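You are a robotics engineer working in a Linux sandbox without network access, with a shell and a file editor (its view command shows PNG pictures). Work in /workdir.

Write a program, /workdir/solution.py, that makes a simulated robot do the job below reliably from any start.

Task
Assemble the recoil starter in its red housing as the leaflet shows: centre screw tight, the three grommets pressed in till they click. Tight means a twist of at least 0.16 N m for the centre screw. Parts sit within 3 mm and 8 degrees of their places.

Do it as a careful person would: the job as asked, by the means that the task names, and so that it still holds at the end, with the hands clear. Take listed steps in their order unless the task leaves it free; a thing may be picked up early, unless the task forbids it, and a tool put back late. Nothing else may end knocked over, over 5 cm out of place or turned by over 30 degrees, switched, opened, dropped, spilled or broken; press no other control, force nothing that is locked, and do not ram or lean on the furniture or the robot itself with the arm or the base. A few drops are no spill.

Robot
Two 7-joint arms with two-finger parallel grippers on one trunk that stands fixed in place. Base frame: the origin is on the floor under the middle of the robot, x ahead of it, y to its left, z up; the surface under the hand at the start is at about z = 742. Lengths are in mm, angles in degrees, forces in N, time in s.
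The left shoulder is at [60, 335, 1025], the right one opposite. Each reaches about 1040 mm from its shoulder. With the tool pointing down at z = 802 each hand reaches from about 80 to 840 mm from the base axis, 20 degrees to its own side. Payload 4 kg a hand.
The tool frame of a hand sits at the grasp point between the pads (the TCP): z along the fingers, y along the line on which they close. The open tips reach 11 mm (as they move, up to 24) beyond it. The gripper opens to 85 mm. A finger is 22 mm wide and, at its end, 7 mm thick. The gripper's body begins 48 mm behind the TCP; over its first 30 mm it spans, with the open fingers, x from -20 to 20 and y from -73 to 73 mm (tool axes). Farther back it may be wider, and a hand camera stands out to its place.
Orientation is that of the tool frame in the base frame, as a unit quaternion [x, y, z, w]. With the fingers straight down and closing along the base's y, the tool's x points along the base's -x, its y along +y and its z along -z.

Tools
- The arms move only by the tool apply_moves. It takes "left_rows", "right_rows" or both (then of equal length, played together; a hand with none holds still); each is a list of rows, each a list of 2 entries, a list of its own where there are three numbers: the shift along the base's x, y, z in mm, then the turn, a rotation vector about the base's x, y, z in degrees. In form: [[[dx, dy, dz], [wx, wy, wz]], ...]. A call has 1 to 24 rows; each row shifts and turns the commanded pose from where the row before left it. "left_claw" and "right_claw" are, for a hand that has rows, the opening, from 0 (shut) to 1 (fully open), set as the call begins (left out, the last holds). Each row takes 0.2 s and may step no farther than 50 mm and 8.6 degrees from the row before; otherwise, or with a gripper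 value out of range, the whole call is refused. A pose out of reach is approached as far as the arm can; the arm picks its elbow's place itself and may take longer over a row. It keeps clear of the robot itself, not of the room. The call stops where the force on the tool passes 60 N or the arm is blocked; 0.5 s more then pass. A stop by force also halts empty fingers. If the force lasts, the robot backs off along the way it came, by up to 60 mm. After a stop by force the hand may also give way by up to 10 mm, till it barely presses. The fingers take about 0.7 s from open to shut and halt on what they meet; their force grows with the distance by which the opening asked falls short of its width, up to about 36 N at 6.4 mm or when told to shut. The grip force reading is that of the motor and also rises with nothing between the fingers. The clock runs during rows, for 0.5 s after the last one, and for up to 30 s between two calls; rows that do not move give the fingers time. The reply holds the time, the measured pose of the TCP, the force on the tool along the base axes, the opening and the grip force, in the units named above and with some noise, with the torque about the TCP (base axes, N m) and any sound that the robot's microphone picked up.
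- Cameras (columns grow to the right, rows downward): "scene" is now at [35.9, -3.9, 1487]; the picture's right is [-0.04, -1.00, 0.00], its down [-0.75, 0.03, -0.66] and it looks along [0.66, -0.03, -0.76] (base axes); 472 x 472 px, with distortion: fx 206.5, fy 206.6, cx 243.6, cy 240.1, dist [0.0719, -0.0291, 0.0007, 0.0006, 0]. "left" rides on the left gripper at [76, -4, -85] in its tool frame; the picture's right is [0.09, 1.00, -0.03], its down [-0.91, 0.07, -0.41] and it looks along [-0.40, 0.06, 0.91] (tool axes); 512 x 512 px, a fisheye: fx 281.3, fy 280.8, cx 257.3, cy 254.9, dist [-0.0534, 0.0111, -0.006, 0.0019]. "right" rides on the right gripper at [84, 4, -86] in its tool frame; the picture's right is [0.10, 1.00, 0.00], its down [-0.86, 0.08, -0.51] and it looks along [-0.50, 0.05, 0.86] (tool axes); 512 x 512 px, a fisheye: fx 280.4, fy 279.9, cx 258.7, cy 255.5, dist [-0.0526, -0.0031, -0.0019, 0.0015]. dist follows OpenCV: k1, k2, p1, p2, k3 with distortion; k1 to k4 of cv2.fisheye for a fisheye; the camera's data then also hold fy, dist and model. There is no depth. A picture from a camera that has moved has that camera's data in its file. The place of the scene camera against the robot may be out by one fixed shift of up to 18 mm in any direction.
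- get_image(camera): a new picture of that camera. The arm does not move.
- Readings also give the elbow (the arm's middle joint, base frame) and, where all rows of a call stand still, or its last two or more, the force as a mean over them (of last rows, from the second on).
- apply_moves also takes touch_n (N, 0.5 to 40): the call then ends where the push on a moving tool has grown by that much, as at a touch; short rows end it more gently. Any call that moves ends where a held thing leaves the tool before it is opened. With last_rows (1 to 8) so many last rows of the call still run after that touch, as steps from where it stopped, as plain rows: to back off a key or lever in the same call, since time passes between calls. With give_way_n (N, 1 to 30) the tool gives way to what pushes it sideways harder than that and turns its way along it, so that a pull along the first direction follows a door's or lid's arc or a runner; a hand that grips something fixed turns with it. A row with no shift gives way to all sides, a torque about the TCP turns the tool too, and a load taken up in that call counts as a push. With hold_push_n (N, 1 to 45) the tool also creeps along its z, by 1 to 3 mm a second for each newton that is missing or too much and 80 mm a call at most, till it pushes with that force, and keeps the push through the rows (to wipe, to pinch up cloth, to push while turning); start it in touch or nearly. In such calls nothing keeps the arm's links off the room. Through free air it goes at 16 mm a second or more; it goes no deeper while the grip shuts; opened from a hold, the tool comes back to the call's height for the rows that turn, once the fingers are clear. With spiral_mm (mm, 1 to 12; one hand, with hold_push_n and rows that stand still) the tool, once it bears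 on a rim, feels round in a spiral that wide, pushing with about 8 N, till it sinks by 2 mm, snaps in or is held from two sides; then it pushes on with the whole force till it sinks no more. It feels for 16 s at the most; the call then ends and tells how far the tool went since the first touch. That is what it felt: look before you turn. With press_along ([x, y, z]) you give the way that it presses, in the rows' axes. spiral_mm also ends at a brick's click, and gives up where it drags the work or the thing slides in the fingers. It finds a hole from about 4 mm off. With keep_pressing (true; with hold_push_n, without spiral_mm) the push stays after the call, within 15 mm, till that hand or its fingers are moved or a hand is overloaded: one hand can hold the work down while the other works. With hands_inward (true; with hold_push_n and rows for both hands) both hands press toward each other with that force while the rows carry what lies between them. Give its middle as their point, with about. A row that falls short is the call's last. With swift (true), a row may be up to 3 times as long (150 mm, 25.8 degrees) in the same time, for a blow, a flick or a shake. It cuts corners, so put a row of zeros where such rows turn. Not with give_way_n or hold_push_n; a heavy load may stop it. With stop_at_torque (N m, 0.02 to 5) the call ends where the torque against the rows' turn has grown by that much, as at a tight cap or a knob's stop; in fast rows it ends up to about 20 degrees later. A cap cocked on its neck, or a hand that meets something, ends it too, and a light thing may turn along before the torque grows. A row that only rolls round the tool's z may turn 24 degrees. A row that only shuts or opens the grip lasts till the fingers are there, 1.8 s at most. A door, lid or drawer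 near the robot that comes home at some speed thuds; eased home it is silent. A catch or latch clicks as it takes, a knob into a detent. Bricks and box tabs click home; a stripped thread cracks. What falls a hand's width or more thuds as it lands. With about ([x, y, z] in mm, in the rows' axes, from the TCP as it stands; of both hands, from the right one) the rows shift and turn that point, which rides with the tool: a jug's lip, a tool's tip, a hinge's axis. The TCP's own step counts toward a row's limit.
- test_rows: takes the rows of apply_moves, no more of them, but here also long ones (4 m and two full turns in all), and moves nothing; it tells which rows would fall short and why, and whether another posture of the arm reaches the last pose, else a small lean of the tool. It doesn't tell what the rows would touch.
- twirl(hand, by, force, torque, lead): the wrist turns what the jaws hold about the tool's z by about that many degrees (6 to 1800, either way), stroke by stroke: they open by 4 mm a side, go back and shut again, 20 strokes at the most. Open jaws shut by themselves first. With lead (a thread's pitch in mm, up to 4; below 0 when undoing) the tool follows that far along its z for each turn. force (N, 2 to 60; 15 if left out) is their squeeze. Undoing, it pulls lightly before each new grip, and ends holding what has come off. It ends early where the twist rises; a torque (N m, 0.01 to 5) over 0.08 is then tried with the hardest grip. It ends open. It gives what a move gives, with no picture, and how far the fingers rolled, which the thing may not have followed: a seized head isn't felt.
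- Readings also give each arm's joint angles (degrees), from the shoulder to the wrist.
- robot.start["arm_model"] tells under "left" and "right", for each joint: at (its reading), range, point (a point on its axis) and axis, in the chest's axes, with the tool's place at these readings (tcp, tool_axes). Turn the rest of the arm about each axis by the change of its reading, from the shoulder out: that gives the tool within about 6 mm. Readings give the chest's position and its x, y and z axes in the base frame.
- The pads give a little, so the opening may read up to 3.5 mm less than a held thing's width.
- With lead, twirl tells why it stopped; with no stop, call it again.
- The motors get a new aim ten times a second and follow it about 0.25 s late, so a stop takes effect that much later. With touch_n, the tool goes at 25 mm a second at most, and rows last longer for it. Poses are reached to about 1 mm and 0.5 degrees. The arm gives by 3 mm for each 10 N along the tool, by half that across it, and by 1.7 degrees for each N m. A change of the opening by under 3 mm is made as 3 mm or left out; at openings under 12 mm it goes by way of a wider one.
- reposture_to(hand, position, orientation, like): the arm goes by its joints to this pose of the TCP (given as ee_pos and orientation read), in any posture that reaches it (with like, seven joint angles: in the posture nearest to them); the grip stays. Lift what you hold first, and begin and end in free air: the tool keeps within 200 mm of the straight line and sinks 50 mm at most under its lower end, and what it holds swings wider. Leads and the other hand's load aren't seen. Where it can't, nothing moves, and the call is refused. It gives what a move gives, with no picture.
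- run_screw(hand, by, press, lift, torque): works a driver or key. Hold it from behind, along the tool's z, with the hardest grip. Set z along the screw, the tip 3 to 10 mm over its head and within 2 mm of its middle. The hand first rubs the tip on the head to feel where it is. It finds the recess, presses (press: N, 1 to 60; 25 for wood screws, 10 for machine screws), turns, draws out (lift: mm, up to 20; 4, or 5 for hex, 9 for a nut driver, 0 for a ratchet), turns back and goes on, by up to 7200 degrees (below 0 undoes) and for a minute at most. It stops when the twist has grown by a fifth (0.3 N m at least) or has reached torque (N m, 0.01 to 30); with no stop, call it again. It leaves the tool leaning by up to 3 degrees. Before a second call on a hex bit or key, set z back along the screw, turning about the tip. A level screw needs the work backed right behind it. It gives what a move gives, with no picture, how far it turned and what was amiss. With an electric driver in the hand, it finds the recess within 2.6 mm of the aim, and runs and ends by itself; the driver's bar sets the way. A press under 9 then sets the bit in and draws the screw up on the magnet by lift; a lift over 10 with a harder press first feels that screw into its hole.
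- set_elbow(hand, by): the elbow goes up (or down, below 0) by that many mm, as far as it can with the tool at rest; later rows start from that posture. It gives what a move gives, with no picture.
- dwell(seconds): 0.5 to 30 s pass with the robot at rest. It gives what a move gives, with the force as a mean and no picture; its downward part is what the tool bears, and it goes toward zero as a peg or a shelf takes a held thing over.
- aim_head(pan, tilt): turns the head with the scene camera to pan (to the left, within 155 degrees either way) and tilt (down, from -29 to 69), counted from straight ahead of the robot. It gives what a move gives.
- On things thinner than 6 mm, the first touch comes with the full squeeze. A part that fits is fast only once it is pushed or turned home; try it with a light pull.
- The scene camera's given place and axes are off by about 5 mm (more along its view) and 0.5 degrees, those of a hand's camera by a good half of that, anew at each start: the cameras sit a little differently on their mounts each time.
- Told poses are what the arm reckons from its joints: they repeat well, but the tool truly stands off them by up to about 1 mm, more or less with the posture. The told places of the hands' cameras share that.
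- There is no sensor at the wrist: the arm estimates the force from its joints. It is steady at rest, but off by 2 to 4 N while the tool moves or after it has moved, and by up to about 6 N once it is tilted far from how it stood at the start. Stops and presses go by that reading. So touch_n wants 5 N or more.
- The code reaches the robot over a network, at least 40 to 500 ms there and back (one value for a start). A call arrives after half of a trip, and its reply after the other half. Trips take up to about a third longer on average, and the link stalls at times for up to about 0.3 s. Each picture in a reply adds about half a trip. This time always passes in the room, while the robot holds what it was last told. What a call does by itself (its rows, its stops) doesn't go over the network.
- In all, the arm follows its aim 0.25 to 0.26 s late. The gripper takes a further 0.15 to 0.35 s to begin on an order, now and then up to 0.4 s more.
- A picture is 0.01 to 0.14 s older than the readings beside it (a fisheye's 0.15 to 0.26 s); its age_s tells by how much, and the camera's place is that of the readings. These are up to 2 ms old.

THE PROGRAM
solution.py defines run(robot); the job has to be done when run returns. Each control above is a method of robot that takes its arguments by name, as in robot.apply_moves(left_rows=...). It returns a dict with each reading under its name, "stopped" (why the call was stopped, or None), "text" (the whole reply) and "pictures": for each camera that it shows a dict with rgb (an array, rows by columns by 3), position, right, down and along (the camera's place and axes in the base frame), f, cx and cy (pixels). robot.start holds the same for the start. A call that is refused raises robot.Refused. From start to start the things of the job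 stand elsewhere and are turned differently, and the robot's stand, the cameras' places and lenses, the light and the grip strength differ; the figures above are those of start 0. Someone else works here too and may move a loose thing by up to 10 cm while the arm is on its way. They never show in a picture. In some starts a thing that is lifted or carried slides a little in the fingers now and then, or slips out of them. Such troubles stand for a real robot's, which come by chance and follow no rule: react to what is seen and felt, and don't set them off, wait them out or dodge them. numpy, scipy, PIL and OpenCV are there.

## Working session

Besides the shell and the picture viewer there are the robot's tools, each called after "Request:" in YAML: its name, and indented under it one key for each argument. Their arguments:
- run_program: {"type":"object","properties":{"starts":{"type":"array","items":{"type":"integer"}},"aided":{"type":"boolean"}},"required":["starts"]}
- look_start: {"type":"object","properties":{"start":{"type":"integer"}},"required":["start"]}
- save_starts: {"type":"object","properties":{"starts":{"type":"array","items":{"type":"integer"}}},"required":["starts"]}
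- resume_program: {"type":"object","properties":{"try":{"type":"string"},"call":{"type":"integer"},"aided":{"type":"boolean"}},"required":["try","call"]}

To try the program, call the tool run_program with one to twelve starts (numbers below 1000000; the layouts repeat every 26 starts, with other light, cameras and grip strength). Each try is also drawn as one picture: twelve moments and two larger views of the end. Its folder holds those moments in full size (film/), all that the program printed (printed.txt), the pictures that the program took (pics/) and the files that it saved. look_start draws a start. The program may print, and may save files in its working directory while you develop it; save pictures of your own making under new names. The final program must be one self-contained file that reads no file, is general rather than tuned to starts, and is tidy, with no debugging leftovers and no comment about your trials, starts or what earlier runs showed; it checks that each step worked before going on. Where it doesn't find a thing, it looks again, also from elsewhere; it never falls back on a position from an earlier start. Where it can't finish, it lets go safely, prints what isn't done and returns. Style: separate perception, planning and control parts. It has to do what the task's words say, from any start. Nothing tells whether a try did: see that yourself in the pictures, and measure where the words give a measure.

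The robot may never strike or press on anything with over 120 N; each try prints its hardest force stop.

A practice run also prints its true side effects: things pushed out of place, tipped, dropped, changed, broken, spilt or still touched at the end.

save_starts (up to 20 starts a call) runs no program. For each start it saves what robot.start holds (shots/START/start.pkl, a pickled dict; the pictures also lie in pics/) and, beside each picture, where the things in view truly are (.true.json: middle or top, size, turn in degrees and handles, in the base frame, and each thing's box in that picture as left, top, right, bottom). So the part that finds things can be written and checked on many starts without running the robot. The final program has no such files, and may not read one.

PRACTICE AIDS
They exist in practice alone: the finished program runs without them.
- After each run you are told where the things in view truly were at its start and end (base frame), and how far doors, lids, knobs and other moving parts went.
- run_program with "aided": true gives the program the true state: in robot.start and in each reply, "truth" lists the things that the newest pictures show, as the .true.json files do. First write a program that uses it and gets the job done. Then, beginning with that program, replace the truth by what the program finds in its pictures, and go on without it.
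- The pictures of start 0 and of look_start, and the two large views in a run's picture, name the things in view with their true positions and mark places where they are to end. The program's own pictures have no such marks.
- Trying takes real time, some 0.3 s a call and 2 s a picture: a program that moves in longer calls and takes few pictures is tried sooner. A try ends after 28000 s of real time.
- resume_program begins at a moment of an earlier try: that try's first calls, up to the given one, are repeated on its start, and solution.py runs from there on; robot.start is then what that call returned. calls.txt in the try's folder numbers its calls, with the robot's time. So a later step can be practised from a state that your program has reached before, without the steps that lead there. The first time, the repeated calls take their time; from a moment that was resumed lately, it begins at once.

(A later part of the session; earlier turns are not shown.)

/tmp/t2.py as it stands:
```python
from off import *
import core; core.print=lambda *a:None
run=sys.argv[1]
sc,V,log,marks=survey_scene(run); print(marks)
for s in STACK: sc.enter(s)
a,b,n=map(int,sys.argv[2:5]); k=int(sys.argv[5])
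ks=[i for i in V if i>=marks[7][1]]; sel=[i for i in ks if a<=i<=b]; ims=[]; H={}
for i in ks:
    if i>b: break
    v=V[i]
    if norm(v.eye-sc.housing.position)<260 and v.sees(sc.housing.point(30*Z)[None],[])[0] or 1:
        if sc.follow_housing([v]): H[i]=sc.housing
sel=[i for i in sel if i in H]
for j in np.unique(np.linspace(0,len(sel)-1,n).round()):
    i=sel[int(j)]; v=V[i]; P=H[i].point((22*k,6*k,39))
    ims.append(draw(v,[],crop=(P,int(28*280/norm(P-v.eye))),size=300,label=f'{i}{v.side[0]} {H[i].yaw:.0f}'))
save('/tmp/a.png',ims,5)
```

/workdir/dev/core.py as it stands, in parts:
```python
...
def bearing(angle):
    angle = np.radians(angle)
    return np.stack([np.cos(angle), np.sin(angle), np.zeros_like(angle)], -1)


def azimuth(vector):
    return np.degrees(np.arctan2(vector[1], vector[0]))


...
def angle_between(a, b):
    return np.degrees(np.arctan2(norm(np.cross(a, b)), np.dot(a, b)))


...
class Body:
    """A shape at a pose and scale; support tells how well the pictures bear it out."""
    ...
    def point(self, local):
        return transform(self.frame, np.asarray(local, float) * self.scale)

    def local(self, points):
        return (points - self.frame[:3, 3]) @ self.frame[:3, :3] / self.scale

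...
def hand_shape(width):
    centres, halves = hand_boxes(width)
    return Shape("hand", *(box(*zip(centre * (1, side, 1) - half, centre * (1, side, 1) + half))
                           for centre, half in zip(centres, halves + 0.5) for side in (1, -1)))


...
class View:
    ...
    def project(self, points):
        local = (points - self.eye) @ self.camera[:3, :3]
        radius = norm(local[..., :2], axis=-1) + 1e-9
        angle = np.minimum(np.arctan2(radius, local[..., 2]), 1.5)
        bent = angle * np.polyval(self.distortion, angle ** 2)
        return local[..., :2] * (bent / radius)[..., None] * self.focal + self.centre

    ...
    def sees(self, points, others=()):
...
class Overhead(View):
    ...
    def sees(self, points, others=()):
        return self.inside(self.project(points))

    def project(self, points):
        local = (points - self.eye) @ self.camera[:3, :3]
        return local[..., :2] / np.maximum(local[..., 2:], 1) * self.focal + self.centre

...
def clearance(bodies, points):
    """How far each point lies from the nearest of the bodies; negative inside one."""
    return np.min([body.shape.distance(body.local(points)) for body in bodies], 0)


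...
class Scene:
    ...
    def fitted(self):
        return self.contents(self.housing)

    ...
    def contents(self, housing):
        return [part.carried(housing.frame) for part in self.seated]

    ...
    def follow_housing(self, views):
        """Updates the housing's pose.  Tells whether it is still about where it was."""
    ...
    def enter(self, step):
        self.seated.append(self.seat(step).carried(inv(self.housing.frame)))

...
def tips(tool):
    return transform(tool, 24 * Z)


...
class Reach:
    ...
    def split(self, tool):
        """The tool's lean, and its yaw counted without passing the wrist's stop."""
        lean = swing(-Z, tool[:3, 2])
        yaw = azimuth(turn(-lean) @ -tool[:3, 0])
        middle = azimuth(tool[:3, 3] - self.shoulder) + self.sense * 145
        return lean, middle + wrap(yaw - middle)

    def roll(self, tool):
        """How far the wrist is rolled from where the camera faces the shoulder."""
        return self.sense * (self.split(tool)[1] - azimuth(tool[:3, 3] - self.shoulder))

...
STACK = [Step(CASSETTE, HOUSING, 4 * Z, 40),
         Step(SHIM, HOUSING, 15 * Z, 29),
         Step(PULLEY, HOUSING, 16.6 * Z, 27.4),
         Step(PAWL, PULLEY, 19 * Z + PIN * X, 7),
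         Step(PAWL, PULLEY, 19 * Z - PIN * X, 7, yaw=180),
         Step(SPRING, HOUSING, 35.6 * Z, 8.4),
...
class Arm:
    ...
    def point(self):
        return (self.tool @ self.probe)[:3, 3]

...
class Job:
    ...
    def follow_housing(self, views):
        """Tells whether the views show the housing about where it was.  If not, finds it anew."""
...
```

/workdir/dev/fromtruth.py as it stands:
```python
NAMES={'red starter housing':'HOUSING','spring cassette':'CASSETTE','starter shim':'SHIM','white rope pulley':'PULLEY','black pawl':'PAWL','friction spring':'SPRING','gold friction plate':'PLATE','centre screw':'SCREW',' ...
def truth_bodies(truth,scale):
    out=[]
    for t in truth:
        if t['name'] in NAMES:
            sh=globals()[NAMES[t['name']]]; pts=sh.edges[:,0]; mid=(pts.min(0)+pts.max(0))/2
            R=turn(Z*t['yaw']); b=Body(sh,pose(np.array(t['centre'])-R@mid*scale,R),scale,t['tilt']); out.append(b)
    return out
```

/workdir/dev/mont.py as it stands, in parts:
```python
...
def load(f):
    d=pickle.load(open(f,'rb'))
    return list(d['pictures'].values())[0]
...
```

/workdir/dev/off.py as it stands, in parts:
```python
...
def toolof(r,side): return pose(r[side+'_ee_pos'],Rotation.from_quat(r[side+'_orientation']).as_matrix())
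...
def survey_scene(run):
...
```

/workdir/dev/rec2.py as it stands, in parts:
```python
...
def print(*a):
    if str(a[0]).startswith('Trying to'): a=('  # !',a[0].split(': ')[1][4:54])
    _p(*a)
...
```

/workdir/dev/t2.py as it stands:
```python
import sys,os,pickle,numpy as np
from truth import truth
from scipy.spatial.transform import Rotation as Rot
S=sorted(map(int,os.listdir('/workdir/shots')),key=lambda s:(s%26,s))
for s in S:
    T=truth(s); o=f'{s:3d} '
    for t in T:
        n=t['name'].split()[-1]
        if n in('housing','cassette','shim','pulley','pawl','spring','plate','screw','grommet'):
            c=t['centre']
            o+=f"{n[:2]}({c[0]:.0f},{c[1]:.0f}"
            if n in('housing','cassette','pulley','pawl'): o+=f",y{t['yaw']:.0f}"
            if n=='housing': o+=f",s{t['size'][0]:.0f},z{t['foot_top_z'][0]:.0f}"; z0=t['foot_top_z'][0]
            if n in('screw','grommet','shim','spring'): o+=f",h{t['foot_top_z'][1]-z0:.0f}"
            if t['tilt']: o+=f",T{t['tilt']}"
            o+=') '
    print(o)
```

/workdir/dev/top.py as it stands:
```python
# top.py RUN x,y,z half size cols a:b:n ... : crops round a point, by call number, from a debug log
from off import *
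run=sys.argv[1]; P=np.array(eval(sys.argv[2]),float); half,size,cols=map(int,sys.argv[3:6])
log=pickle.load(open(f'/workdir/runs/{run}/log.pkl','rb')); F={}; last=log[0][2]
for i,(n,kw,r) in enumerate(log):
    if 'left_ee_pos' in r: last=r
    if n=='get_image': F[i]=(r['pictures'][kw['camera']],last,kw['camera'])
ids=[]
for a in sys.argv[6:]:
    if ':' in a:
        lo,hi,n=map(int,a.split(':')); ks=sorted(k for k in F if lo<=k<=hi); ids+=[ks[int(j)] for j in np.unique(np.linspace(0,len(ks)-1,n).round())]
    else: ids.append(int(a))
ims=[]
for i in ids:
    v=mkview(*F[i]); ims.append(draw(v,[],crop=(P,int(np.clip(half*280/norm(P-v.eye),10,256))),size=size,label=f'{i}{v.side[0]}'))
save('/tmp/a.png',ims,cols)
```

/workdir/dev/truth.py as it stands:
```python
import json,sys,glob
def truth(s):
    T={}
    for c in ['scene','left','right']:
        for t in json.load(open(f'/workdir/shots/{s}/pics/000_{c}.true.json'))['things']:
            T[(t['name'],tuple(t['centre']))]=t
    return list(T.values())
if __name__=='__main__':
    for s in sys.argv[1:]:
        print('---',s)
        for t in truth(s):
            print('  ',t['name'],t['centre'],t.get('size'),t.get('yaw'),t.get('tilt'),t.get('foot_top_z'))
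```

View /tmp/a.png

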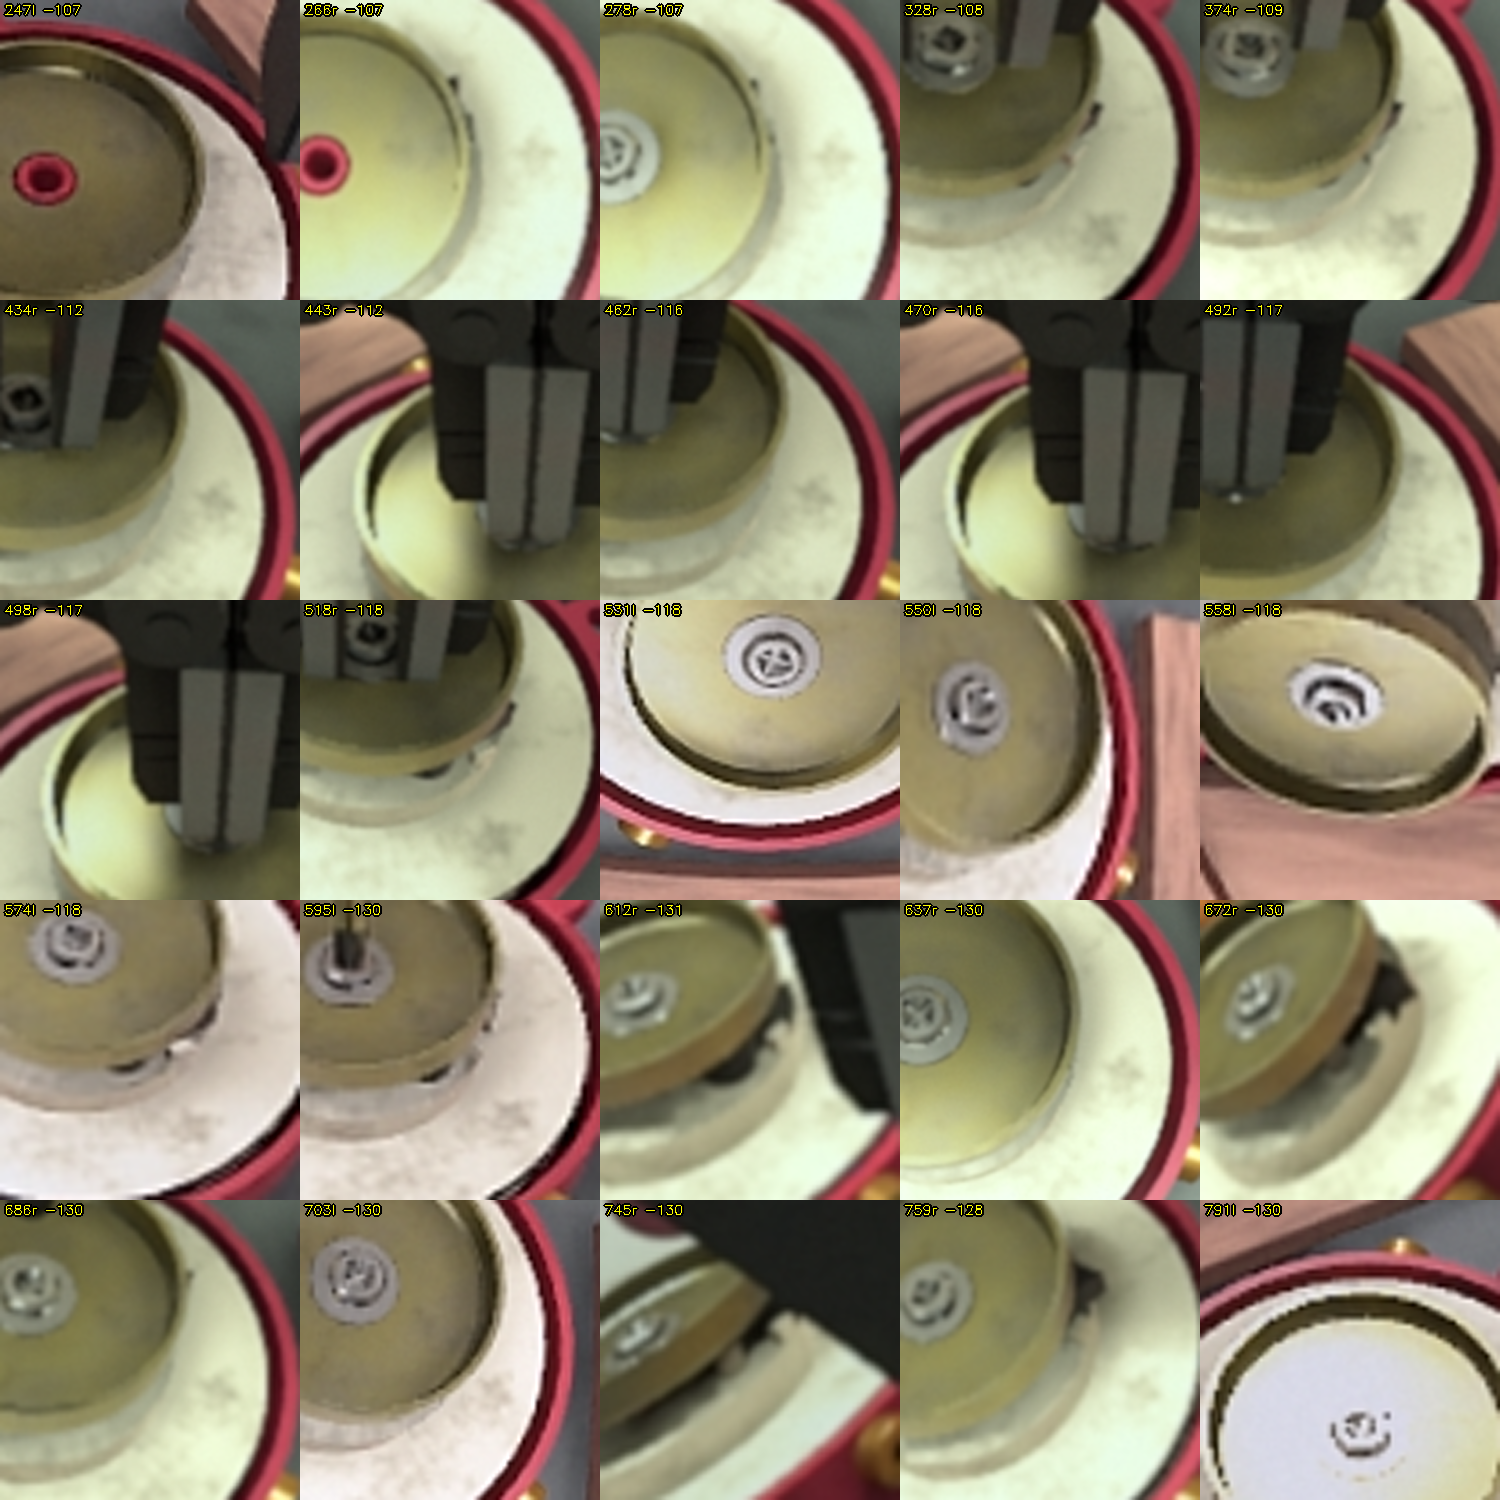

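```bash
cd /workdir; sed -n '/== fit grommet 1/,$p' runs/050_start19/dbg.txt | cut -c1-160 | grep -v "in hand\|load\|see\|down\|width"; ls runs/050_start19/film; ./py dev/top.py 050_start19 701,-33,772 50 500 3 752:800:6
```

```text
== fit grommet 1 609
  grasp right 1.3 [ -1.  -7. -10.] [ -3.  -7. -20.] [ 0.3 -0.1  9.5] 9 False
  housing [-7.7  4.   0.3] -1.0 0.8
  insert [ 0.8  0.6 -0. ] 6 call 634
  housing [ 0.1 -0.3 -0.2] 0.8 0.76
  sits [-0.2  0.6 -0.6] 0.7 0 0.77 
== press grommet 1 in 639
  housing [ 0.5 -0.4  0.2] -0.1 0.78
  over right [ 5. -1.  0. 21.] [ 0.6 -0.4  7. ]
  over left [-20.  -0.   0.  18.] [0.6 0.2 7.4]
  press [ 1.2 -0.2  0.2] [-2. -2.  9.] [1.0, -1.2, 0.8] []
  press [ 1.5 -0.1 -1. ] [-3. -2. 12.] [1.1, -1.3, 0.6] ['heard: snap']
== fit grommet 2 670
  grasp right 2.2 [ -1.  -7. -10.] [ -1.  -7. -10.] [ 7.5 -1.3 10.5] 9 False
  housing [ 1.9 -2.2  0.1] 0.3 0.75
  insert [ 0.4 -0.  -0.4] 6 call 695
  housing [-0.1 -0.  -0. ] -0.1 0.67
  sits [0.3 0.1 0.2] 1.8 0 0.8 
== press grommet 2 in 700
  housing [0.9 1.4 0. ] 0.1 0.82
  over left [-5. -0.  0. 19.] [-0.7 -0.4  6.2]
  over right [10. -0.  0. 22.] [ 0.4 -0.5  6.9]
  press [ 0.  -0.7  0.3] [-1.  0.  8.] [-0.8, 0.2, 2.6] []
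  press [ 0.2 -0.8  0.2] [-1.  0. 11.] [-0.7, -0.1, 2.4] []
  press [ 0.4 -0.7 -0. ] [-1. -0. 14.] [-0.7, -0.4, 2.3] []
  press [ 0.5 -0.7 -0.9] [-2.  0. 17.] [-0.8, -0.5, 2.4] ['heard: snap']
== fit grommet 3 730
  grasp right 1.1 [ -0.   0. -20.] [ -0.   0. -10.] [-0.  -0.   9.5] 9 False
  housing [ 0.  -0.4 -0.2] 0.5 0.73
  insert [0.4 0.7 0.5] 7 call 754
  housing [1.  0.4 0. ] 0.0 0.61
  sits [ 0.4 -0.3 -0. ] 2.6 0 0.7 
== press grommet 3 in 759
  housing [-0.6 -0.1 -0.3] 0.2 0.75
  over right [  5.  -0.   0. -19.] [0.1 0.3 6.6]
  over left [-20.  -0.   0. -26.] [ 0.5 -0.7  6.2]
  press [0.3 1.1 0.2] [-4. -2. 10.] [1.3, -0.8, 1.8] []
  press [ 0.5  1.2 -0. ] [-5. -2. 14.] [1.3, -0.4, 1.9] []
  press [ 0.9  1.1 -0.2] [-5. -2. 18.] [1.3, -0.4, 1.7] []
  press [ 0.8  1.  -0.9] [-6. -2. 21.] [1.2, -0.5, 1.6] ['heard: snap']
The starter is assembled.
00_0s.png
01_47s.png
02_107s.png
03_155s.png
04_221s.png
05_317s.png
06_510s.png
07_701s.png
08_915s.png
09_1072s.png
10_1251s.png
11_1447s.png
```

View /tmp/a.png

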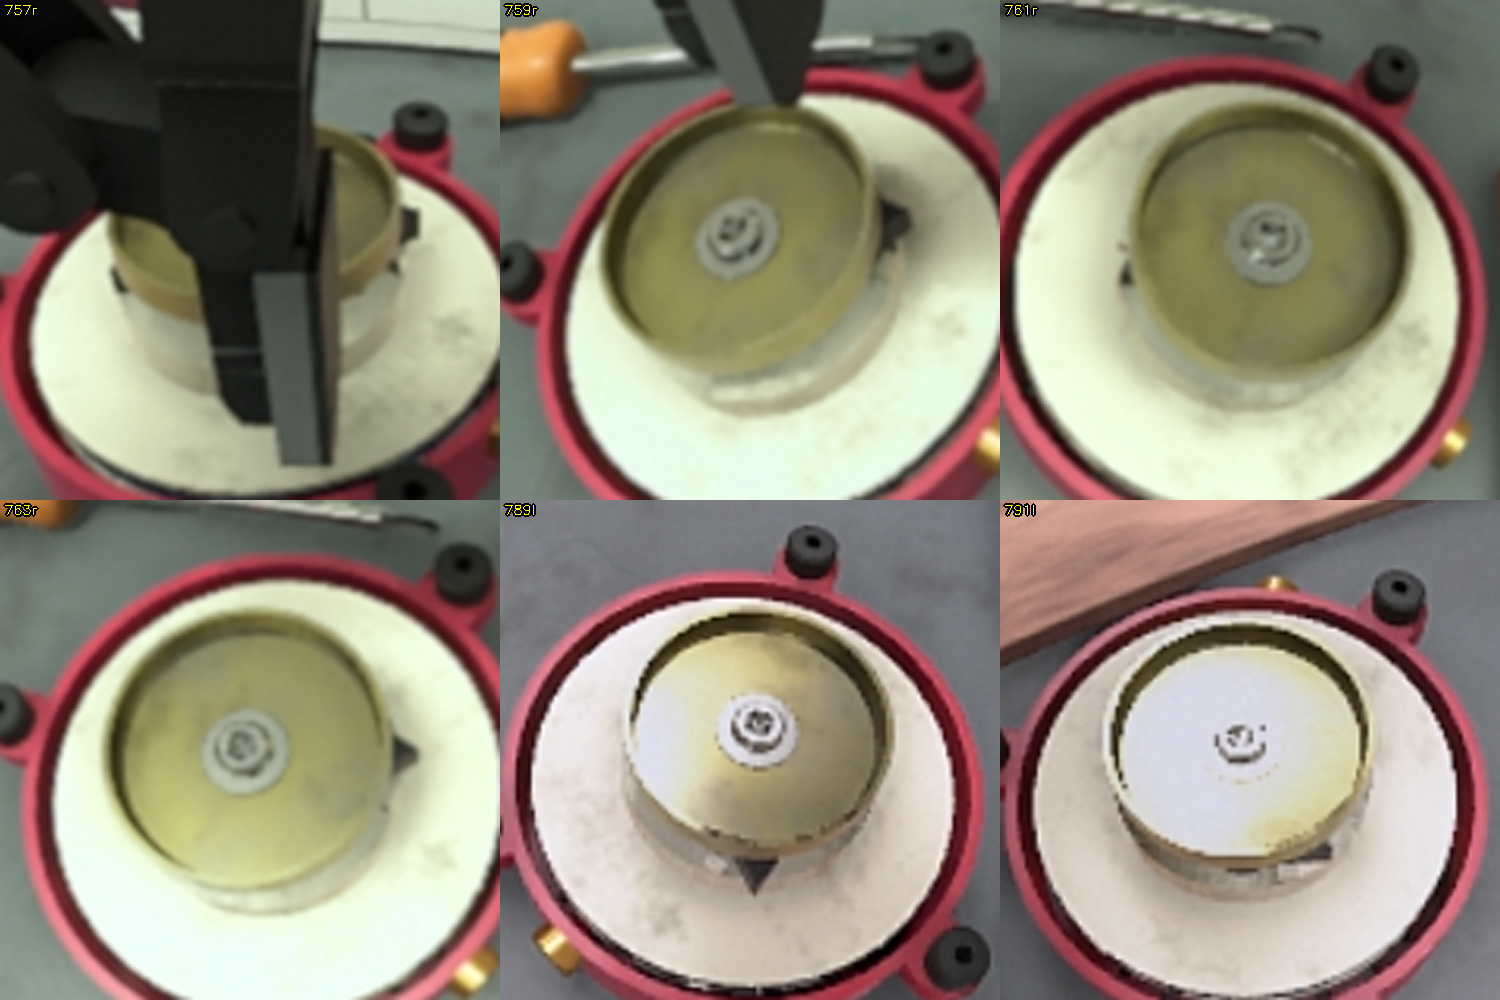

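```bash
cd /workdir; sed -i 's/ims.append(draw(v,\[\],/ims.append(draw(v,[] if len(sys.argv)<7 else [b for b in sc.contents(H[i]) if b.shape is PAWL],others=sc.contents(H[i]),/' /tmp/t2.py; ./py /tmp/t2.py 050_start19 570 706 25 1; cat > /tmp/t3.py <<'EOF'
from off import *
log=pickle.load(open(f'/workdir/runs/{sys.argv[1]}/log.pkl','rb'))
np.set_printoptions(precision=1)
for i in range(int(sys.argv[2]),int(sys.argv[3])):
    n,kw,r=log[i]
    if n!='apply_moves': continue
    s='left' if 'left_rows' in kw else 'right'
    print(i,s[0],tips(toolof(r,s)),r[s+'_contact_force'],r[s+'_width'],(r['stopped'] or '')[:20],[l for l in r['text'].split('\n') if l.startswith('heard')])
EOF
./py /tmp/t3.py 050_start19 630 672
```

```text
[('find the parts', 0), ('fit the spring cassette', 22), ('fit the shim', 52), ('fit the rope pulley', 85), ('fit the pawl', 119), ('fit the pawl', 153), ('fit the friction spring', 186), ('fit the friction plate', 215), ('fit the centre screw', 249), ('run the screw down', 278), ('tighten the screw', 521), ('put the screwdriver back', 597), ('fit grommet 1', 609), ('press grommet 1 in', 639), ('fit grommet 2', 670), ('press grommet 2 in', 700), ('fit grommet 3', 730), ('press grommet 3 in', 759)]
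630 r [739.8 -69.8 780.4] [1.3, -0.6, 0.3] 12.4  []
631 r [740.2 -70.  774. ] [1.3, -0.1, 0.3] 12.4  []
632 r [740.5 -69.7 764.6] [0.8, -0.2, 3.1] 12.4  []
633 r [740.7 -69.6 764.6] [0.2, -0.4, 4.4] 12.4  []
634 r [741.  -69.3 764.5] [-0.6, -0.8, 6.7] 12.4  []
635 r [740.9 -69.5 764.8] [1.4, 0.0, 0.2] 21.6  []
636 r [740.6 -69.9 789.6] [1.2, 0.0, -0.3] 21.6  []
638 r [ 719.4 -126.1  816.3] [2.1, -0.9, 0.0] 84.8  []
640 r [730.1   7.1 830.6] [1.4, -1.8, 0.6] 84.8  []
642 r [729.6 -72.4 830.1] [1.1, -0.6, 0.8] 84.8  []
644 r [740.9 -71.2 784.1] [0.4, -0.9, 1.5] 0.0  []
645 r [741.1 -71.7 782.9] [0.7, -0.9, 1.4] 0.0  []
646 r [741.1 -71.4 777.1] [0.3, -1.2, 2.2] 0.0  []
647 r [742.  -70.4 782.8] [1.1, -0.8, 1.2] 0.0  []
648 r [742.  -70.7 777.6] [0.7, -1.2, 0.5] 0.0  []
649 l [679.6  18.  775.5] [-0.5, -0.8, 0.0] 0.0  []
650 l [680.4  18.1 774.5] [-0.3, -1.1, -0.1] 0.0  []
651 l [679.8  18.  768.6] [0.0, -1.9, -0.1] 0.0  []
652 l [678.8  16.7 774.7] [0.4, -0.4, -2.3] 0.0  []
653 l [679.   16.2 769.3] [-0.3, -0.4, 0.5] 0.0  []
654 l [679.2  16.8 762.8] [0.6, 0.2, 0.1] 0.0 stopped in row 7 (le []
655 l [679.4  16.4 762.7] [-0.2, 0.2, 2.6] 0.0  []
656 l [679.8  16.3 762.4] [-0.3, 0.2, 5.8] 0.0  []
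657 l [680.   16.  762.5] [-1.8, 1.1, 10.5] 0.0  []
658 l [680.1  15.8 762.4] [-0.8, 1.0, 12.7] 0.0  []
659 l [680.1  15.9 762.4] [-0.8, 0.2, 13.1] 0.0  []
660 l [680.2  15.9 762.3] [-0.9, 0.7, 15.1] 0.0  []
661 r [742.  -70.8 771.3] [-0.4, -1.3, 2.3] 0.0 stopped in row 8 (ri []
662 r [742.3 -70.7 771.1] [-1.3, -1.5, 5.0] 0.0  []
663 r [742.5 -70.7 770.8] [-2.1, -1.9, 7.2] 0.0  []
664 r [742.5 -70.5 770.9] [-1.4, -1.8, 8.0] 0.0  []
665 r [742.6 -70.5 770.8] [-1.6, -2.0, 9.2] 0.0  []
666 r [743.  -70.4 769.6] [-2.6, -2.3, 12.2] 0.0  ['heard: snap']
667 r [741.6 -70.4 792.2] [0.2, -0.9, 0.6] 0.0  []
668 r [741.7 -70.5 793.8] [0.3, -1.1, 0.4] 0.0  []
669 l [681.   16.3 794.3] [-1.3, -1.0, -2.2] 0.0  []
670 l [419.4 379.5 974.8] [1.5, -1.4, -1.0] 85.2  []
671 r [ 649.2 -191.7  817.2] [1.5, -1.1, 1.0] 46.4  []
```

View /tmp/a.png

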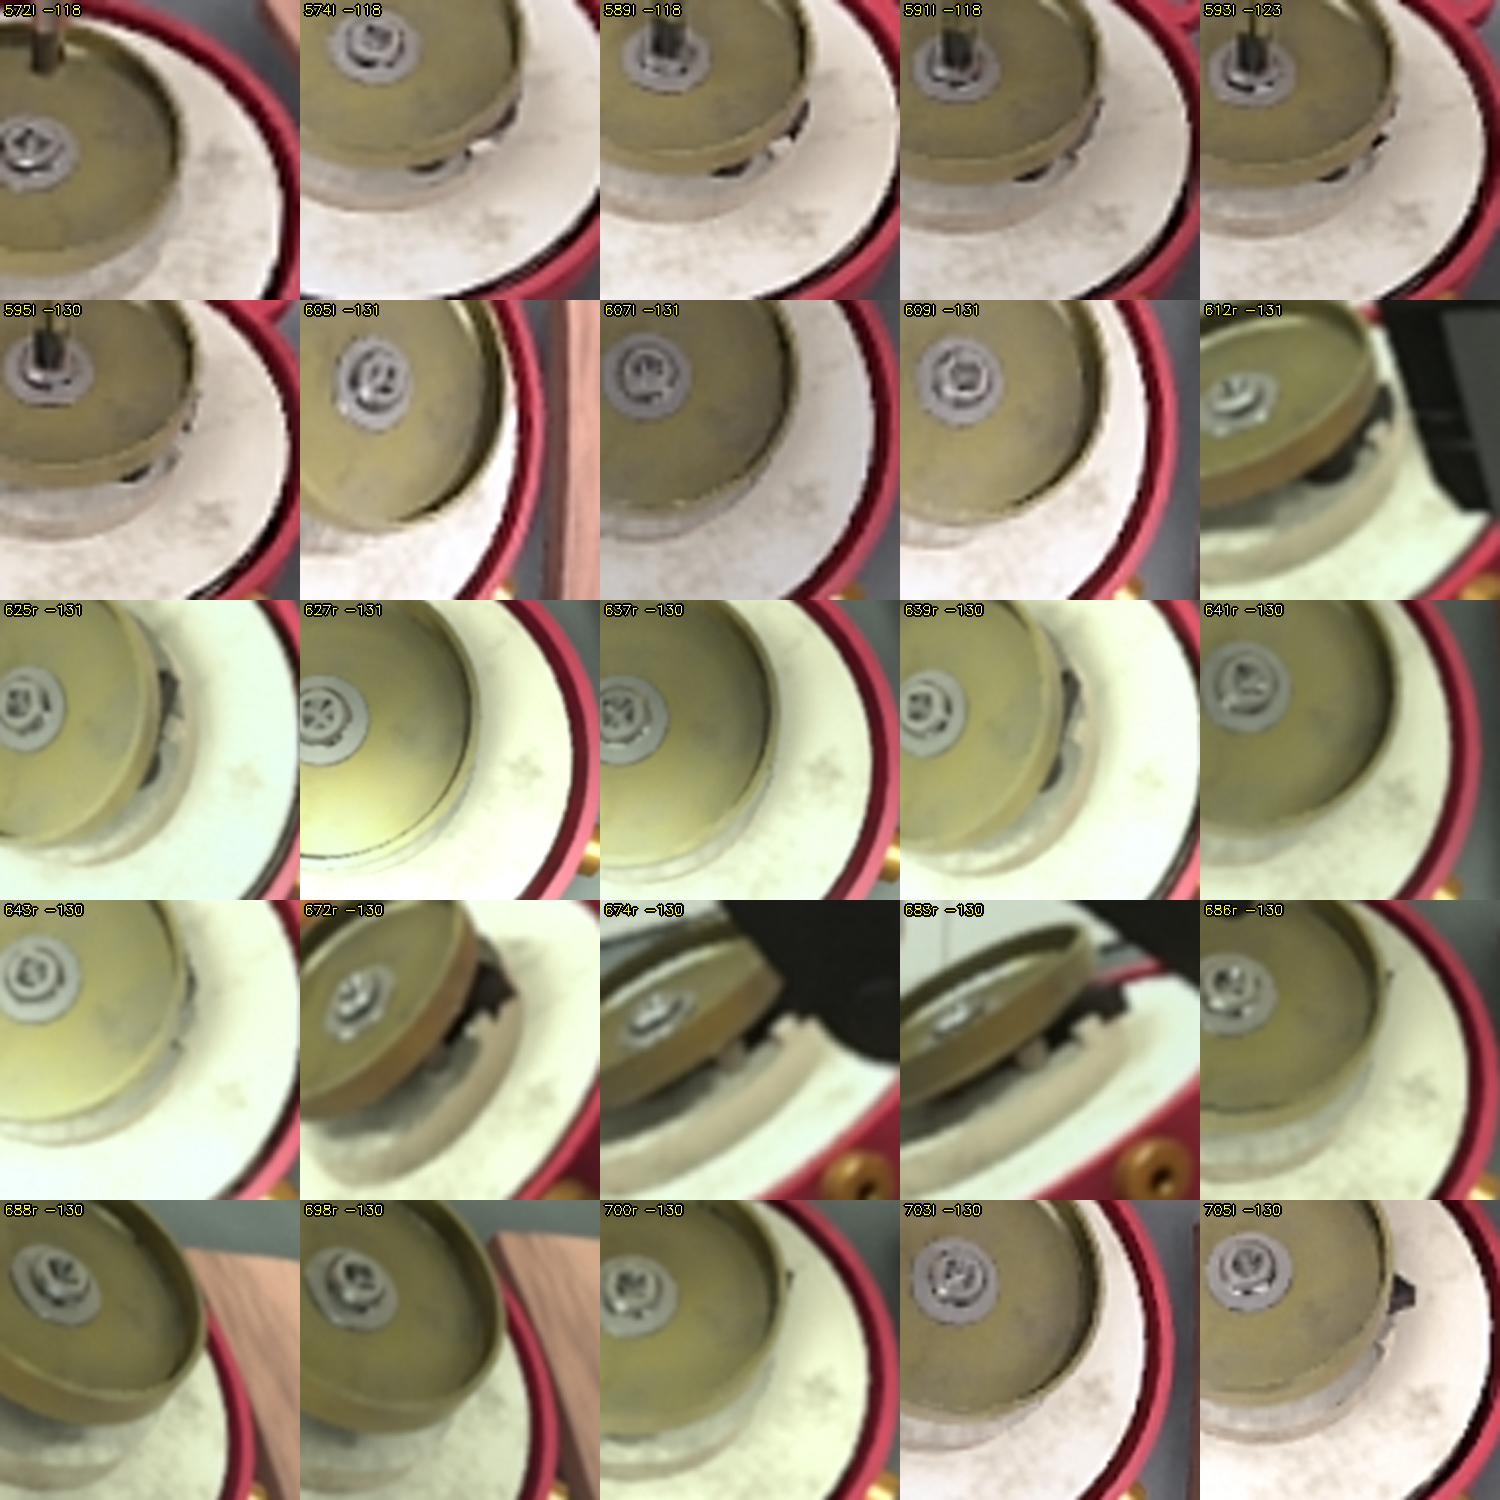

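```bash
cd /workdir; cat > dev/pyaw.py <<'EOF'
# pyaw.py RUN : the pulley's yaw in the housing by its stains, per stage; hand gaps while pressing
from off import *
import core; core.print=lambda *a:None
from scipy.ndimage import gaussian_filter1d as gf
for run in sys.argv[1:]:
    sc,V,log,marks=survey_scene(run)
    for s in STACK: sc.enter(s)
    k0=[k for n,k in marks if 'centre screw' in n][0]; ref=None; out={}; H={}
    for i in [i for i in V if i>=k0-3]:
        v=V[i]; stage=[n for n,k in marks if k<i][-1]
        if 'run the' in stage and i%3: continue
        if not sc.follow_housing([v]): continue
        h=H[i]=sc.housing
        P=h.point(np.arange(33,45,1.)[:,None,None]*bearing(np.arange(360.))+26.5*Z)
        seen=v.sees(P.reshape(-1,3),sc.fitted[-2:]).reshape(P.shape[:2])
        g=cv2.remap(v.rgb.astype(np.float32).mean(2),v.project(P).astype(np.float32),None,1)
        g=gf(g,1,axis=1,mode='wrap')/gf(g,7,axis=1,mode='wrap')-1; g=np.clip(g,-.04,.04)*(gf(seen*1.,5,axis=1,mode='wrap')>.98)
        if ref is None: ref=g; n=0
        c=np.array([(np.roll(ref,k,1)*g).sum() for k in range(-60,61)])/norm(ref)/(norm(g)+1e-9)
        if n<3: ref=ref+np.roll(g,60-c.argmax(),1); n+=1
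        if c.max()>0.35: out.setdefault(stage,[]).append(int(c.argmax()-60))
    print(run,{k.replace('grommet ','g').replace('the ','')[:9]:(v[0],v[-1]) for k,v in out.items()})
    for (n,a),(_,b) in zip(marks,marks[1:]+[('',len(log))]):
        if 'press' not in n: continue
        res={}
        for i in range(a,b):
            nm,kw,r=log[i]
            if nm!='apply_moves': continue
            s='left' if 'left_rows' in kw else 'right'; T=toolof(r,s); h=H[max(k for k in H if k<=i)]
            if r[s+'_width']>1: continue
            hand=Body(hand_shape(0.0),T); C=sc.contents(h)
            g=[round(float(clearance([hand],C[k].cloud).min())+.5,1) for k in (2,6)]
            if s not in res or g[0]<res[s][0]: res[s]=g+[round(azimuth(h.local(tips(T)))),round(norm(h.local(tips(T))[:2]),1),round(angle_between(-Z,T[:3,2]))]
        print('   ',n,res)
EOF
./py dev/pyaw.py 050_start19 050_start18 050_start17 2>&1 | sed 's/np.float64//g'
```

```text
/workdir/dev/pyaw.py:17: RuntimeWarning: invalid value encountered in divide
  g=gf(g,1,axis=1,mode='wrap')/gf(g,7,axis=1,mode='wrap')-1; g=np.clip(g,-.04,.04)*(gf(seen*1.,5,axis=1,mode='wrap')>.98)
050_start19 {'fit frict': (0, 0)}
    press grommet 1 in {'right': [9.0, 14.6, 91, (63.0), 5], 'left': [2.7, 15.4, -121, (53.5), 20]}
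    press grommet 2 in {'left': [10.3, 13.7, -151, (61.4), 5], 'right': [2.4, 8.9, 31, (53.0), 10]}
    press grommet 3 in {'right': [8.6, 13.3, -31, (60.6), 5], 'left': [2.9, 13.0, 178, (53.2), 20]}
050_start18 {'fit frict': (0, 0), 'fit centr': (0, 0), 'run screw': (-27, -27), 'tighten s': (-28, -28), 'fit g1': (-28, -28), 'fit g2': (-29, -29), 'fit g3': (-30, -29), 'press g3 ': (-30, -30)}
    press grommet 1 in {'right': [8.6, 15.7, 91, (63.4), 5], 'left': [2.2, 14.1, -120, (52.5), 20]}
    press grommet 2 in {'left': [9.6, 16.5, -152, (61.2), 5], 'right': [2.2, 8.9, 30, (52.6), 10]}
    press grommet 3 in {'right': [8.8, 13.9, -32, (61.3), 6], 'left': [2.4, 16.0, 177, (54.1), 21]}
050_start17 {'fit frict': (0, 0), 'fit centr': (0, 0), 'run screw': (0, 0), 'tighten s': (0, 0), 'fit g1': (0, 0), 'press g1 ': (0, 0), 'fit g2': (0, 0), 'press g2 ': (0, 0), 'fit g3': (0, 0), 'press g3 ': (1, 2)}
    press grommet 1 in {'right': [7.4, 14.1, 92, (63.2), 6], 'left': [1.3, 14.4, -120, (54.3), 20]}
    press grommet 2 in {'left': [9.0, 16.5, -150, (61.8), 5], 'right': [1.4, 8.1, 32, (52.4), 10]}
    press grommet 3 in {'right': [8.0, 14.3, -29, (61.8), 5], 'left': [1.5, 15.4, -179, (53.9), 20]}
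```

```bash
cd /workdir; sed -i "s|/gf(g,7,axis=1,mode='wrap')-1|/(1e-3+gf(g,7,axis=1,mode='wrap'))-1|" dev/pyaw.py; ./py dev/pyaw.py 050_start19 $(ls runs | grep "^04[34]") 2>&1 | sed 's/np.float64//g' | grep -v "^    press"; sed -n '/== run the/,/== tigh/p' runs/050_start18/dbg.txt | head -12
```

```text
050_start19 {'fit frict': (0, 0), 'fit centr': (0, 0), 'run screw': (0, 3), 'tighten s': (3, 3), 'put screw': (3, 4), 'fit g1': (3, 3), 'press g1 ': (4, 4), 'fit g2': (6, 7), 'press g2 ': (6, 6), 'fit g3': (6, 5), 'press g3 ': (4, 6)}
043_start53 {'fit frict': (0, 0), 'fit centr': (0, 0), 'run screw': (0, 1), 'fit g1': (1, 1), 'fit g2': (0, 0), 'press g2 ': (1, 1), 'fit g3': (1, 2), 'press g3 ': (2, 3)}
043_start55 {'fit frict': (0, 0), 'fit centr': (0, 0), 'run screw': (-1, -1), 'tighten s': (-1, -1), 'put screw': (-1, -1), 'fit g1': (0, 0), 'press g1 ': (-1, -1), 'fit g2': (0, -1), 'press g2 ': (0, -1), 'fit g3': (0, -1), 'press g3 ': (-1, -3)}
043_start56 {'fit frict': (0, 0), 'fit centr': (0, 2), 'run screw': (2, 1), 'tighten s': (1, 1), 'put screw': (1, 1), 'press g1 ': (1, 1), 'fit g2': (1, 1), 'press g2 ': (1, 1), 'fit g3': (1, 0), 'press g3 ': (-1, 1)}
043_start63 {'fit frict': (0, 0), 'fit centr': (0, 0), 'run screw': (0, 0), 'tighten s': (-2, -2), 'fit g2': (-2, -2), 'press g2 ': (-2, -2), 'press g3 ': (0, 0)}
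044_start54 {'fit frict': (0, 0), 'fit centr': (0, 0), 'run screw': (-1, -1), 'tighten s': (-1, -1), 'put screw': (-1, -1), 'fit g1': (-1, -1), 'press g1 ': (0, 0), 'fit g2': (-1, -1), 'press g2 ': (-1, -1), 'fit g3': (-1, 0), 'press g3 ': (1, -1)}
044_start59 {'fit frict': (0, 0), 'fit centr': (0, 0), 'run screw': (0, 0), 'tighten s': (0, 0), 'put screw': (0, 0), 'fit g1': (0, 0), 'press g1 ': (0, 0), 'fit g2': (0, 0), 'fit g3': (0, -1), 'press g3 ': (1, 1)}
== run the screw down 294
  housing [ 0.3 -0.2 -0.1] 0.1 0.82
  stroke 7.9 9.9 9
  housing [ 0.8  0.4 -0.1] -0.2 0.8
  stroke 7.3 10.5 8
  housing [-0.3 -2.5 -0.1] 0.3 0.83
  stroke 6.9 9.9 8
  housing [ 0.3  0.6 -0. ] 0.0 0.82
  stroke 6.4 9.9 6
  housing [ 0.4 -0.4 -0. ] 0.0 0.83
  stroke 5.9 9.9 8
  housing [ 0.4  1.1 -0. ] -0.1 0.83
```

```bash
cd /workdir; cat > /tmp/t3.py <<'EOF'
from off import *
log=pickle.load(open(f'/workdir/runs/{sys.argv[1]}/log.pkl','rb'))
np.set_printoptions(precision=1)
for i in range(int(sys.argv[2]),int(sys.argv[3])):
    n,kw,r=log[i]
    if n!='apply_moves': print(i,n); continue
    print(i,round(r['time'],1),*[(tips(toolof(r,s)).round(1).tolist(),r[s+'_contact_force']) for s in ('left','right')],[l for l in r['text'].split('\n') if l.startswith('heard')])
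EOF
./py /tmp/t3.py 050_start19 652 673
```

```text
652 1188.9 ([678.8, 16.7, 774.7], [0.4, -0.4, -2.3]) ([742.1, -70.6, 777.9], [0.8, -0.8, 0.6]) []
653 1190.7 ([679.0, 16.2, 769.3], [-0.3, -0.4, 0.5]) ([742.1, -70.6, 777.9], [0.9, -0.8, 0.5]) []
654 1192.8 ([679.2, 16.8, 762.8], [0.6, 0.2, 0.1]) ([742.1, -70.6, 777.9], [0.6, -0.7, 0.7]) []
655 1194.2 ([679.4, 16.4, 762.7], [-0.2, 0.2, 2.6]) ([742.0, -70.6, 777.9], [0.6, -0.7, 0.7]) []
656 1195.7 ([679.8, 16.3, 762.4], [-0.3, 0.2, 5.8]) ([742.0, -70.6, 778.0], [0.6, -0.8, 0.6]) []
657 1197.2 ([680.0, 16.0, 762.5], [-1.8, 1.1, 10.5]) ([741.9, -70.6, 778.1], [0.7, -0.7, 0.7]) []
658 1198.4 ([680.1, 15.8, 762.4], [-0.8, 1.0, 12.7]) ([741.9, -70.6, 778.1], [0.6, -0.7, 0.7]) []
659 1199.6 ([680.1, 15.9, 762.4], [-0.8, 0.2, 13.1]) ([741.9, -70.6, 778.1], [0.7, -0.8, 0.7]) []
660 1200.6 ([680.2, 15.9, 762.3], [-0.9, 0.7, 15.1]) ([741.8, -70.6, 778.1], [0.6, -0.8, 0.7]) []
661 1203.0 ([680.5, 15.9, 762.9], [0.4, -0.5, -0.3]) ([742.0, -70.8, 771.3], [-0.4, -1.3, 2.3]) []
662 1204.2 ([680.5, 15.9, 762.7], [0.7, -0.8, 0.8]) ([742.3, -70.7, 771.1], [-1.3, -1.5, 5.0]) []
663 1205.4 ([680.5, 15.9, 762.8], [1.1, -1.1, 0.7]) ([742.5, -70.7, 770.8], [-2.1, -1.9, 7.2]) []
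664 1206.4 ([680.4, 15.9, 762.8], [1.1, -1.1, 0.8]) ([742.5, -70.5, 770.9], [-1.4, -1.8, 8.0]) []
665 1207.4 ([680.4, 15.9, 762.8], [1.0, -1.2, 0.8]) ([742.6, -70.5, 770.8], [-1.6, -2.0, 9.2]) []
666 1208.9 ([680.4, 15.8, 762.8], [1.1, -1.3, 0.6]) ([743.0, -70.4, 769.6], [-2.6, -2.3, 12.2]) ['heard: snap']
667 1211.3 ([680.4, 15.9, 762.7], [0.3, -1.0, 1.2]) ([741.6, -70.4, 792.2], [0.2, -0.9, 0.6]) []
668 1212.4 ([680.4, 15.9, 762.7], [0.3, -1.0, 1.0]) ([741.7, -70.5, 793.8], [0.3, -1.1, 0.4]) []
669 1215.0 ([681.0, 16.3, 794.3], [-1.3, -1.0, -2.2]) ([741.7, -70.5, 793.6], [0.2, -1.0, 0.4]) []
670 1219.0 ([419.4, 379.5, 974.8], [1.5, -1.4, -1.0]) ([741.6, -70.7, 795.0], [0.1, -1.1, 0.9]) []
671 1226.2 ([419.6, 379.3, 975.4], [1.0, -1.8, -1.3]) ([649.2, -191.7, 817.2], [1.5, -1.1, 1.0]) []
672 get_image
```

```bash
cd /workdir; cat > /tmp/mkrep.py <<'EOF'
import pickle
log=pickle.load(open('/workdir/runs/050_start19/log.pkl','rb'))
calls=[(i,log[i][0],log[i][1]) for i in range(644,670)]
open('/workdir/dev/calls19.py','w').write('CALLS='+repr(calls).replace('np.float64','')+'''
def tt(r): return [(t['name'][-4:],*[int(x) for x in t['centre']],int(t['yaw']),int(t['tilt'])) for t in r.get('truth',[]) if any(k in t['name'] for k in('pawl','pulley','housing','plate'))]
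''')
EOF
python /tmp/mkrep.py; cat dev/calls19.py > solution.py; cat >> solution.py <<'EOF'
def run(robot):
    last=tt(robot.start); print(last)
    if sum(t[0]=='pawl' for t in last)<1:
        last=tt(robot.get_image(camera='right')); print('img',last)
    for i,n,kw in CALLS:
        r=getattr(robot,n)(**kw); now=tt(r)
        print(i,[t for t in now if t not in last],'snap'*('snap' in r['text']),end=' | '); last=now
    print(tt(robot.get_image(camera='right')))
EOF
```

```text
(no output)
```

Request:
resume_program:
  try: "050_start19"
  call: 643
  aided: true

```text
start 19: the program ran to its end; ended at 1217 s after 27 calls; force stops 0; side effects: none; picture: runs/051_start19/film.png
truly, at the start (base frame, mm): red starter housing middle [695.0, -34.0, 758.0], turned -107.0 degrees; spring cassette middle [567.0, 19.0, 741.0], turned -98.0 degrees; starter shim middle [633.0, -128.0, 754.0], turned -96.0 degrees; white rope pulley middle [718.0, 133.0, 748.0], turned -116.0 degrees; black pawl middle [713.0, -118.0, 749.0], turned 6.0 degrees; black pawl middle [675.0, -131.0, 749.0], turned -3.0 degrees; friction spring middle [667.0, -169.0, 749.0], turned -113.0 degrees; gold friction plate middle [711.0, 239.0, 740.0], turned -136.0 degrees; centre screw middle [698.0, -197.0, 757.0], turned -96.0 degrees; rubber grommet middle [543.0, -104.0, 753.0], turned -77.0 degrees; rubber grommet middle [559.0, -149.0, 754.0], turned -96.0 degrees; rubber grommet middle [573.0, -177.0, 753.0], turned -79.0 degrees; orange ring nut middle [597.0, -399.0, 746.0], turned -84.0 degrees; iron impeller middle [507.0, -450.0, 748.0], turned -117.0 degrees
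truly, at the end (base frame, mm): red starter housing middle [704.0, -36.0, 758.0], turned -128.0 degrees; spring cassette middle [696.0, -30.0, 745.0], turned -127.0 degrees; starter shim middle [698.0, -32.0, 751.0], turned -61.0 degrees; white rope pulley middle [698.0, -32.0, 764.0], turned -122.0 degrees; black pawl middle [703.0, -13.0, 773.0], turned 60.0 degrees; black pawl middle [693.0, -51.0, 773.0], turned -118.0 degrees; friction spring middle [697.0, -32.0, 774.0], turned 151.0 degrees; gold friction plate middle [698.0, -32.0, 782.0], turned 94.0 degrees; centre screw middle [698.0, -32.0, 776.0], turned 125.0 degrees; rubber grommet middle [744.0, -69.0, 763.0], turned -86.0 degrees; rubber grommet middle [559.0, -149.0, 754.0], turned -96.0 degrees; rubber grommet middle [573.0, -177.0, 753.0], turned -79.0 degrees; cross screwdriver middle [784.0, 32.0, 751.0], turned -96.0 degrees; recoil starter leaflet middle [930.0, -43.0, 859.0], turned -103.0 degrees; orange ring nut middle [597.0, -399.0, 746.0], turned -84.0 degrees; scrap tray middle [799.0, 380.0, 751.0], turned -103.0 degrees
[('sing', 701, -36, 758, -130, 0), ('lley', 696, -32, 764, -124, 0), ('pawl', 701, -13, 773, 58, 0), ('pawl', 690, -51, 773, -120, 0), ('late', 696, -32, 782, 92, 0)]
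644 []  | 645 []  | 646 []  | 647 []  | 648 []  | 649 []  | 650 []  | 651 []  | 652 []  | 653 []  | 654 [('sing', 702, -37, 758, -130, 0), ('lley', 696, -33, 764, -124, 0), ('pawl', 702, -15, 773, 57, 0), ('pawl', 691, -52, 773, -121, 0), ('late', 696, -33, 782, 92, 0)]  | 655 [('sing', 702, -37, 758, -131, 0)]  | 656 [('sing', 702, -38, 758, -131, 0), ('lley', 697, -34, 764, -124, 0), ('late', 697, -34, 782, 91, 0)]  | 657 [('pawl', 703, -15, 773, 57, 0)]  | 658 [('pawl', 691, -52, 774, -121, 0)]  | 659 [('sing', 703, -38, 758, -131, 0), ('pawl', 692, -52, 774, -121, 0)]  | 660 [('late', 697, -34, 782, 92, 0)]  | 661 [('pawl', 692, -53, 773, -121, 0)]  | 662 [('sing', 703, -38, 758, -130, 0), ('lley', 698, -34, 764, -124, 0), ('pawl', 703, -15, 773, 58, 0), ('late', 698, -34, 782, 92, 0)]  | 663 [] snap | 664 [('pawl', 693, -53, 773, -120, 0)]  | 665 [('pawl', 704, -15, 773, 58, 0)]  | 666 [('sing', 704, -38, 758, -130, 0)]  | 667 [('pawl', 693, -53, 774, -120, 0)]  | 668 []  | 669 [('sing', 704, -36, 758, -128, 0), ('lley', 698, -32, 764, -122, 0), ('pawl', 703, -13, 773, 60, 0), ('pawl', 693, -51, 773, -118, 0), ('late', 698, -32, 782, 94, 0)]  | [('sing', 704, -36, 758, -128, 0), ('lley', 698, -32, 764, -122, 0), ('pawl', 703, -13, 773, 60, 0), ('pawl', 693, -51, 773, -118, 0), ('late', 698, -32, 782, 94, 0)]
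```

```bash
cd /workdir; cat dev/calls19.py > solution.py; cat >> solution.py <<'EOF'
import numpy as np
def rel(r):
    T=r['truth']; h=[t for t in T if 'housing' in t['name']][0]; p=[t for t in T if 'pulley' in t['name']][0]
    return (*[int(x) for x in p['centre']],int(h['yaw']),int(h['tilt']),int(p['yaw']-h['yaw']),[(*[int(x) for x in np.subtract(t['centre'],p['centre'])],int((t['yaw']-p['yaw']+90)%180-90)) for t in T if 'pawl' in t['name']])
def run(robot):
    def mv(s,dz,n=1,rest=1,**k):
        r=robot.apply_moves(**{s+'_rows':[[[0,0,dz],[0,0,0]]]*n+[[[0,0,0],[0,0,0]]]*rest},**k); return r
    def show(tag,r): print(tag,r['left_contact_force'][2],r['right_contact_force'][2],rel(r),'snap'*('snap' in r['text']))
    for i,n,kw in CALLS[:10]: r=getattr(robot,n)(**kw)
    show('0',r)
    show('rt',mv('right',-1,12,touch_n=6)); show('lt',mv('left',-1,12,touch_n=6))
    for k in range(2): r=mv('left',-1.5,2)
    show('lp',r)
    for k in range(4):
        r=mv('right',-1.5,2); show('rp',r)
        if 'snap' in r['text']: break
    mv('right',4,3); show('up',mv('left',5,8))
    mv('right',-2,10,touch_n=6)
    for d in (10,13,16,16,19):
        show('tip',mv('right',-d/4,4)); show('drop',mv('right',d+30,1,swift=True)); mv('right',-10,3)
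EOF
```

```text
(no output)
```

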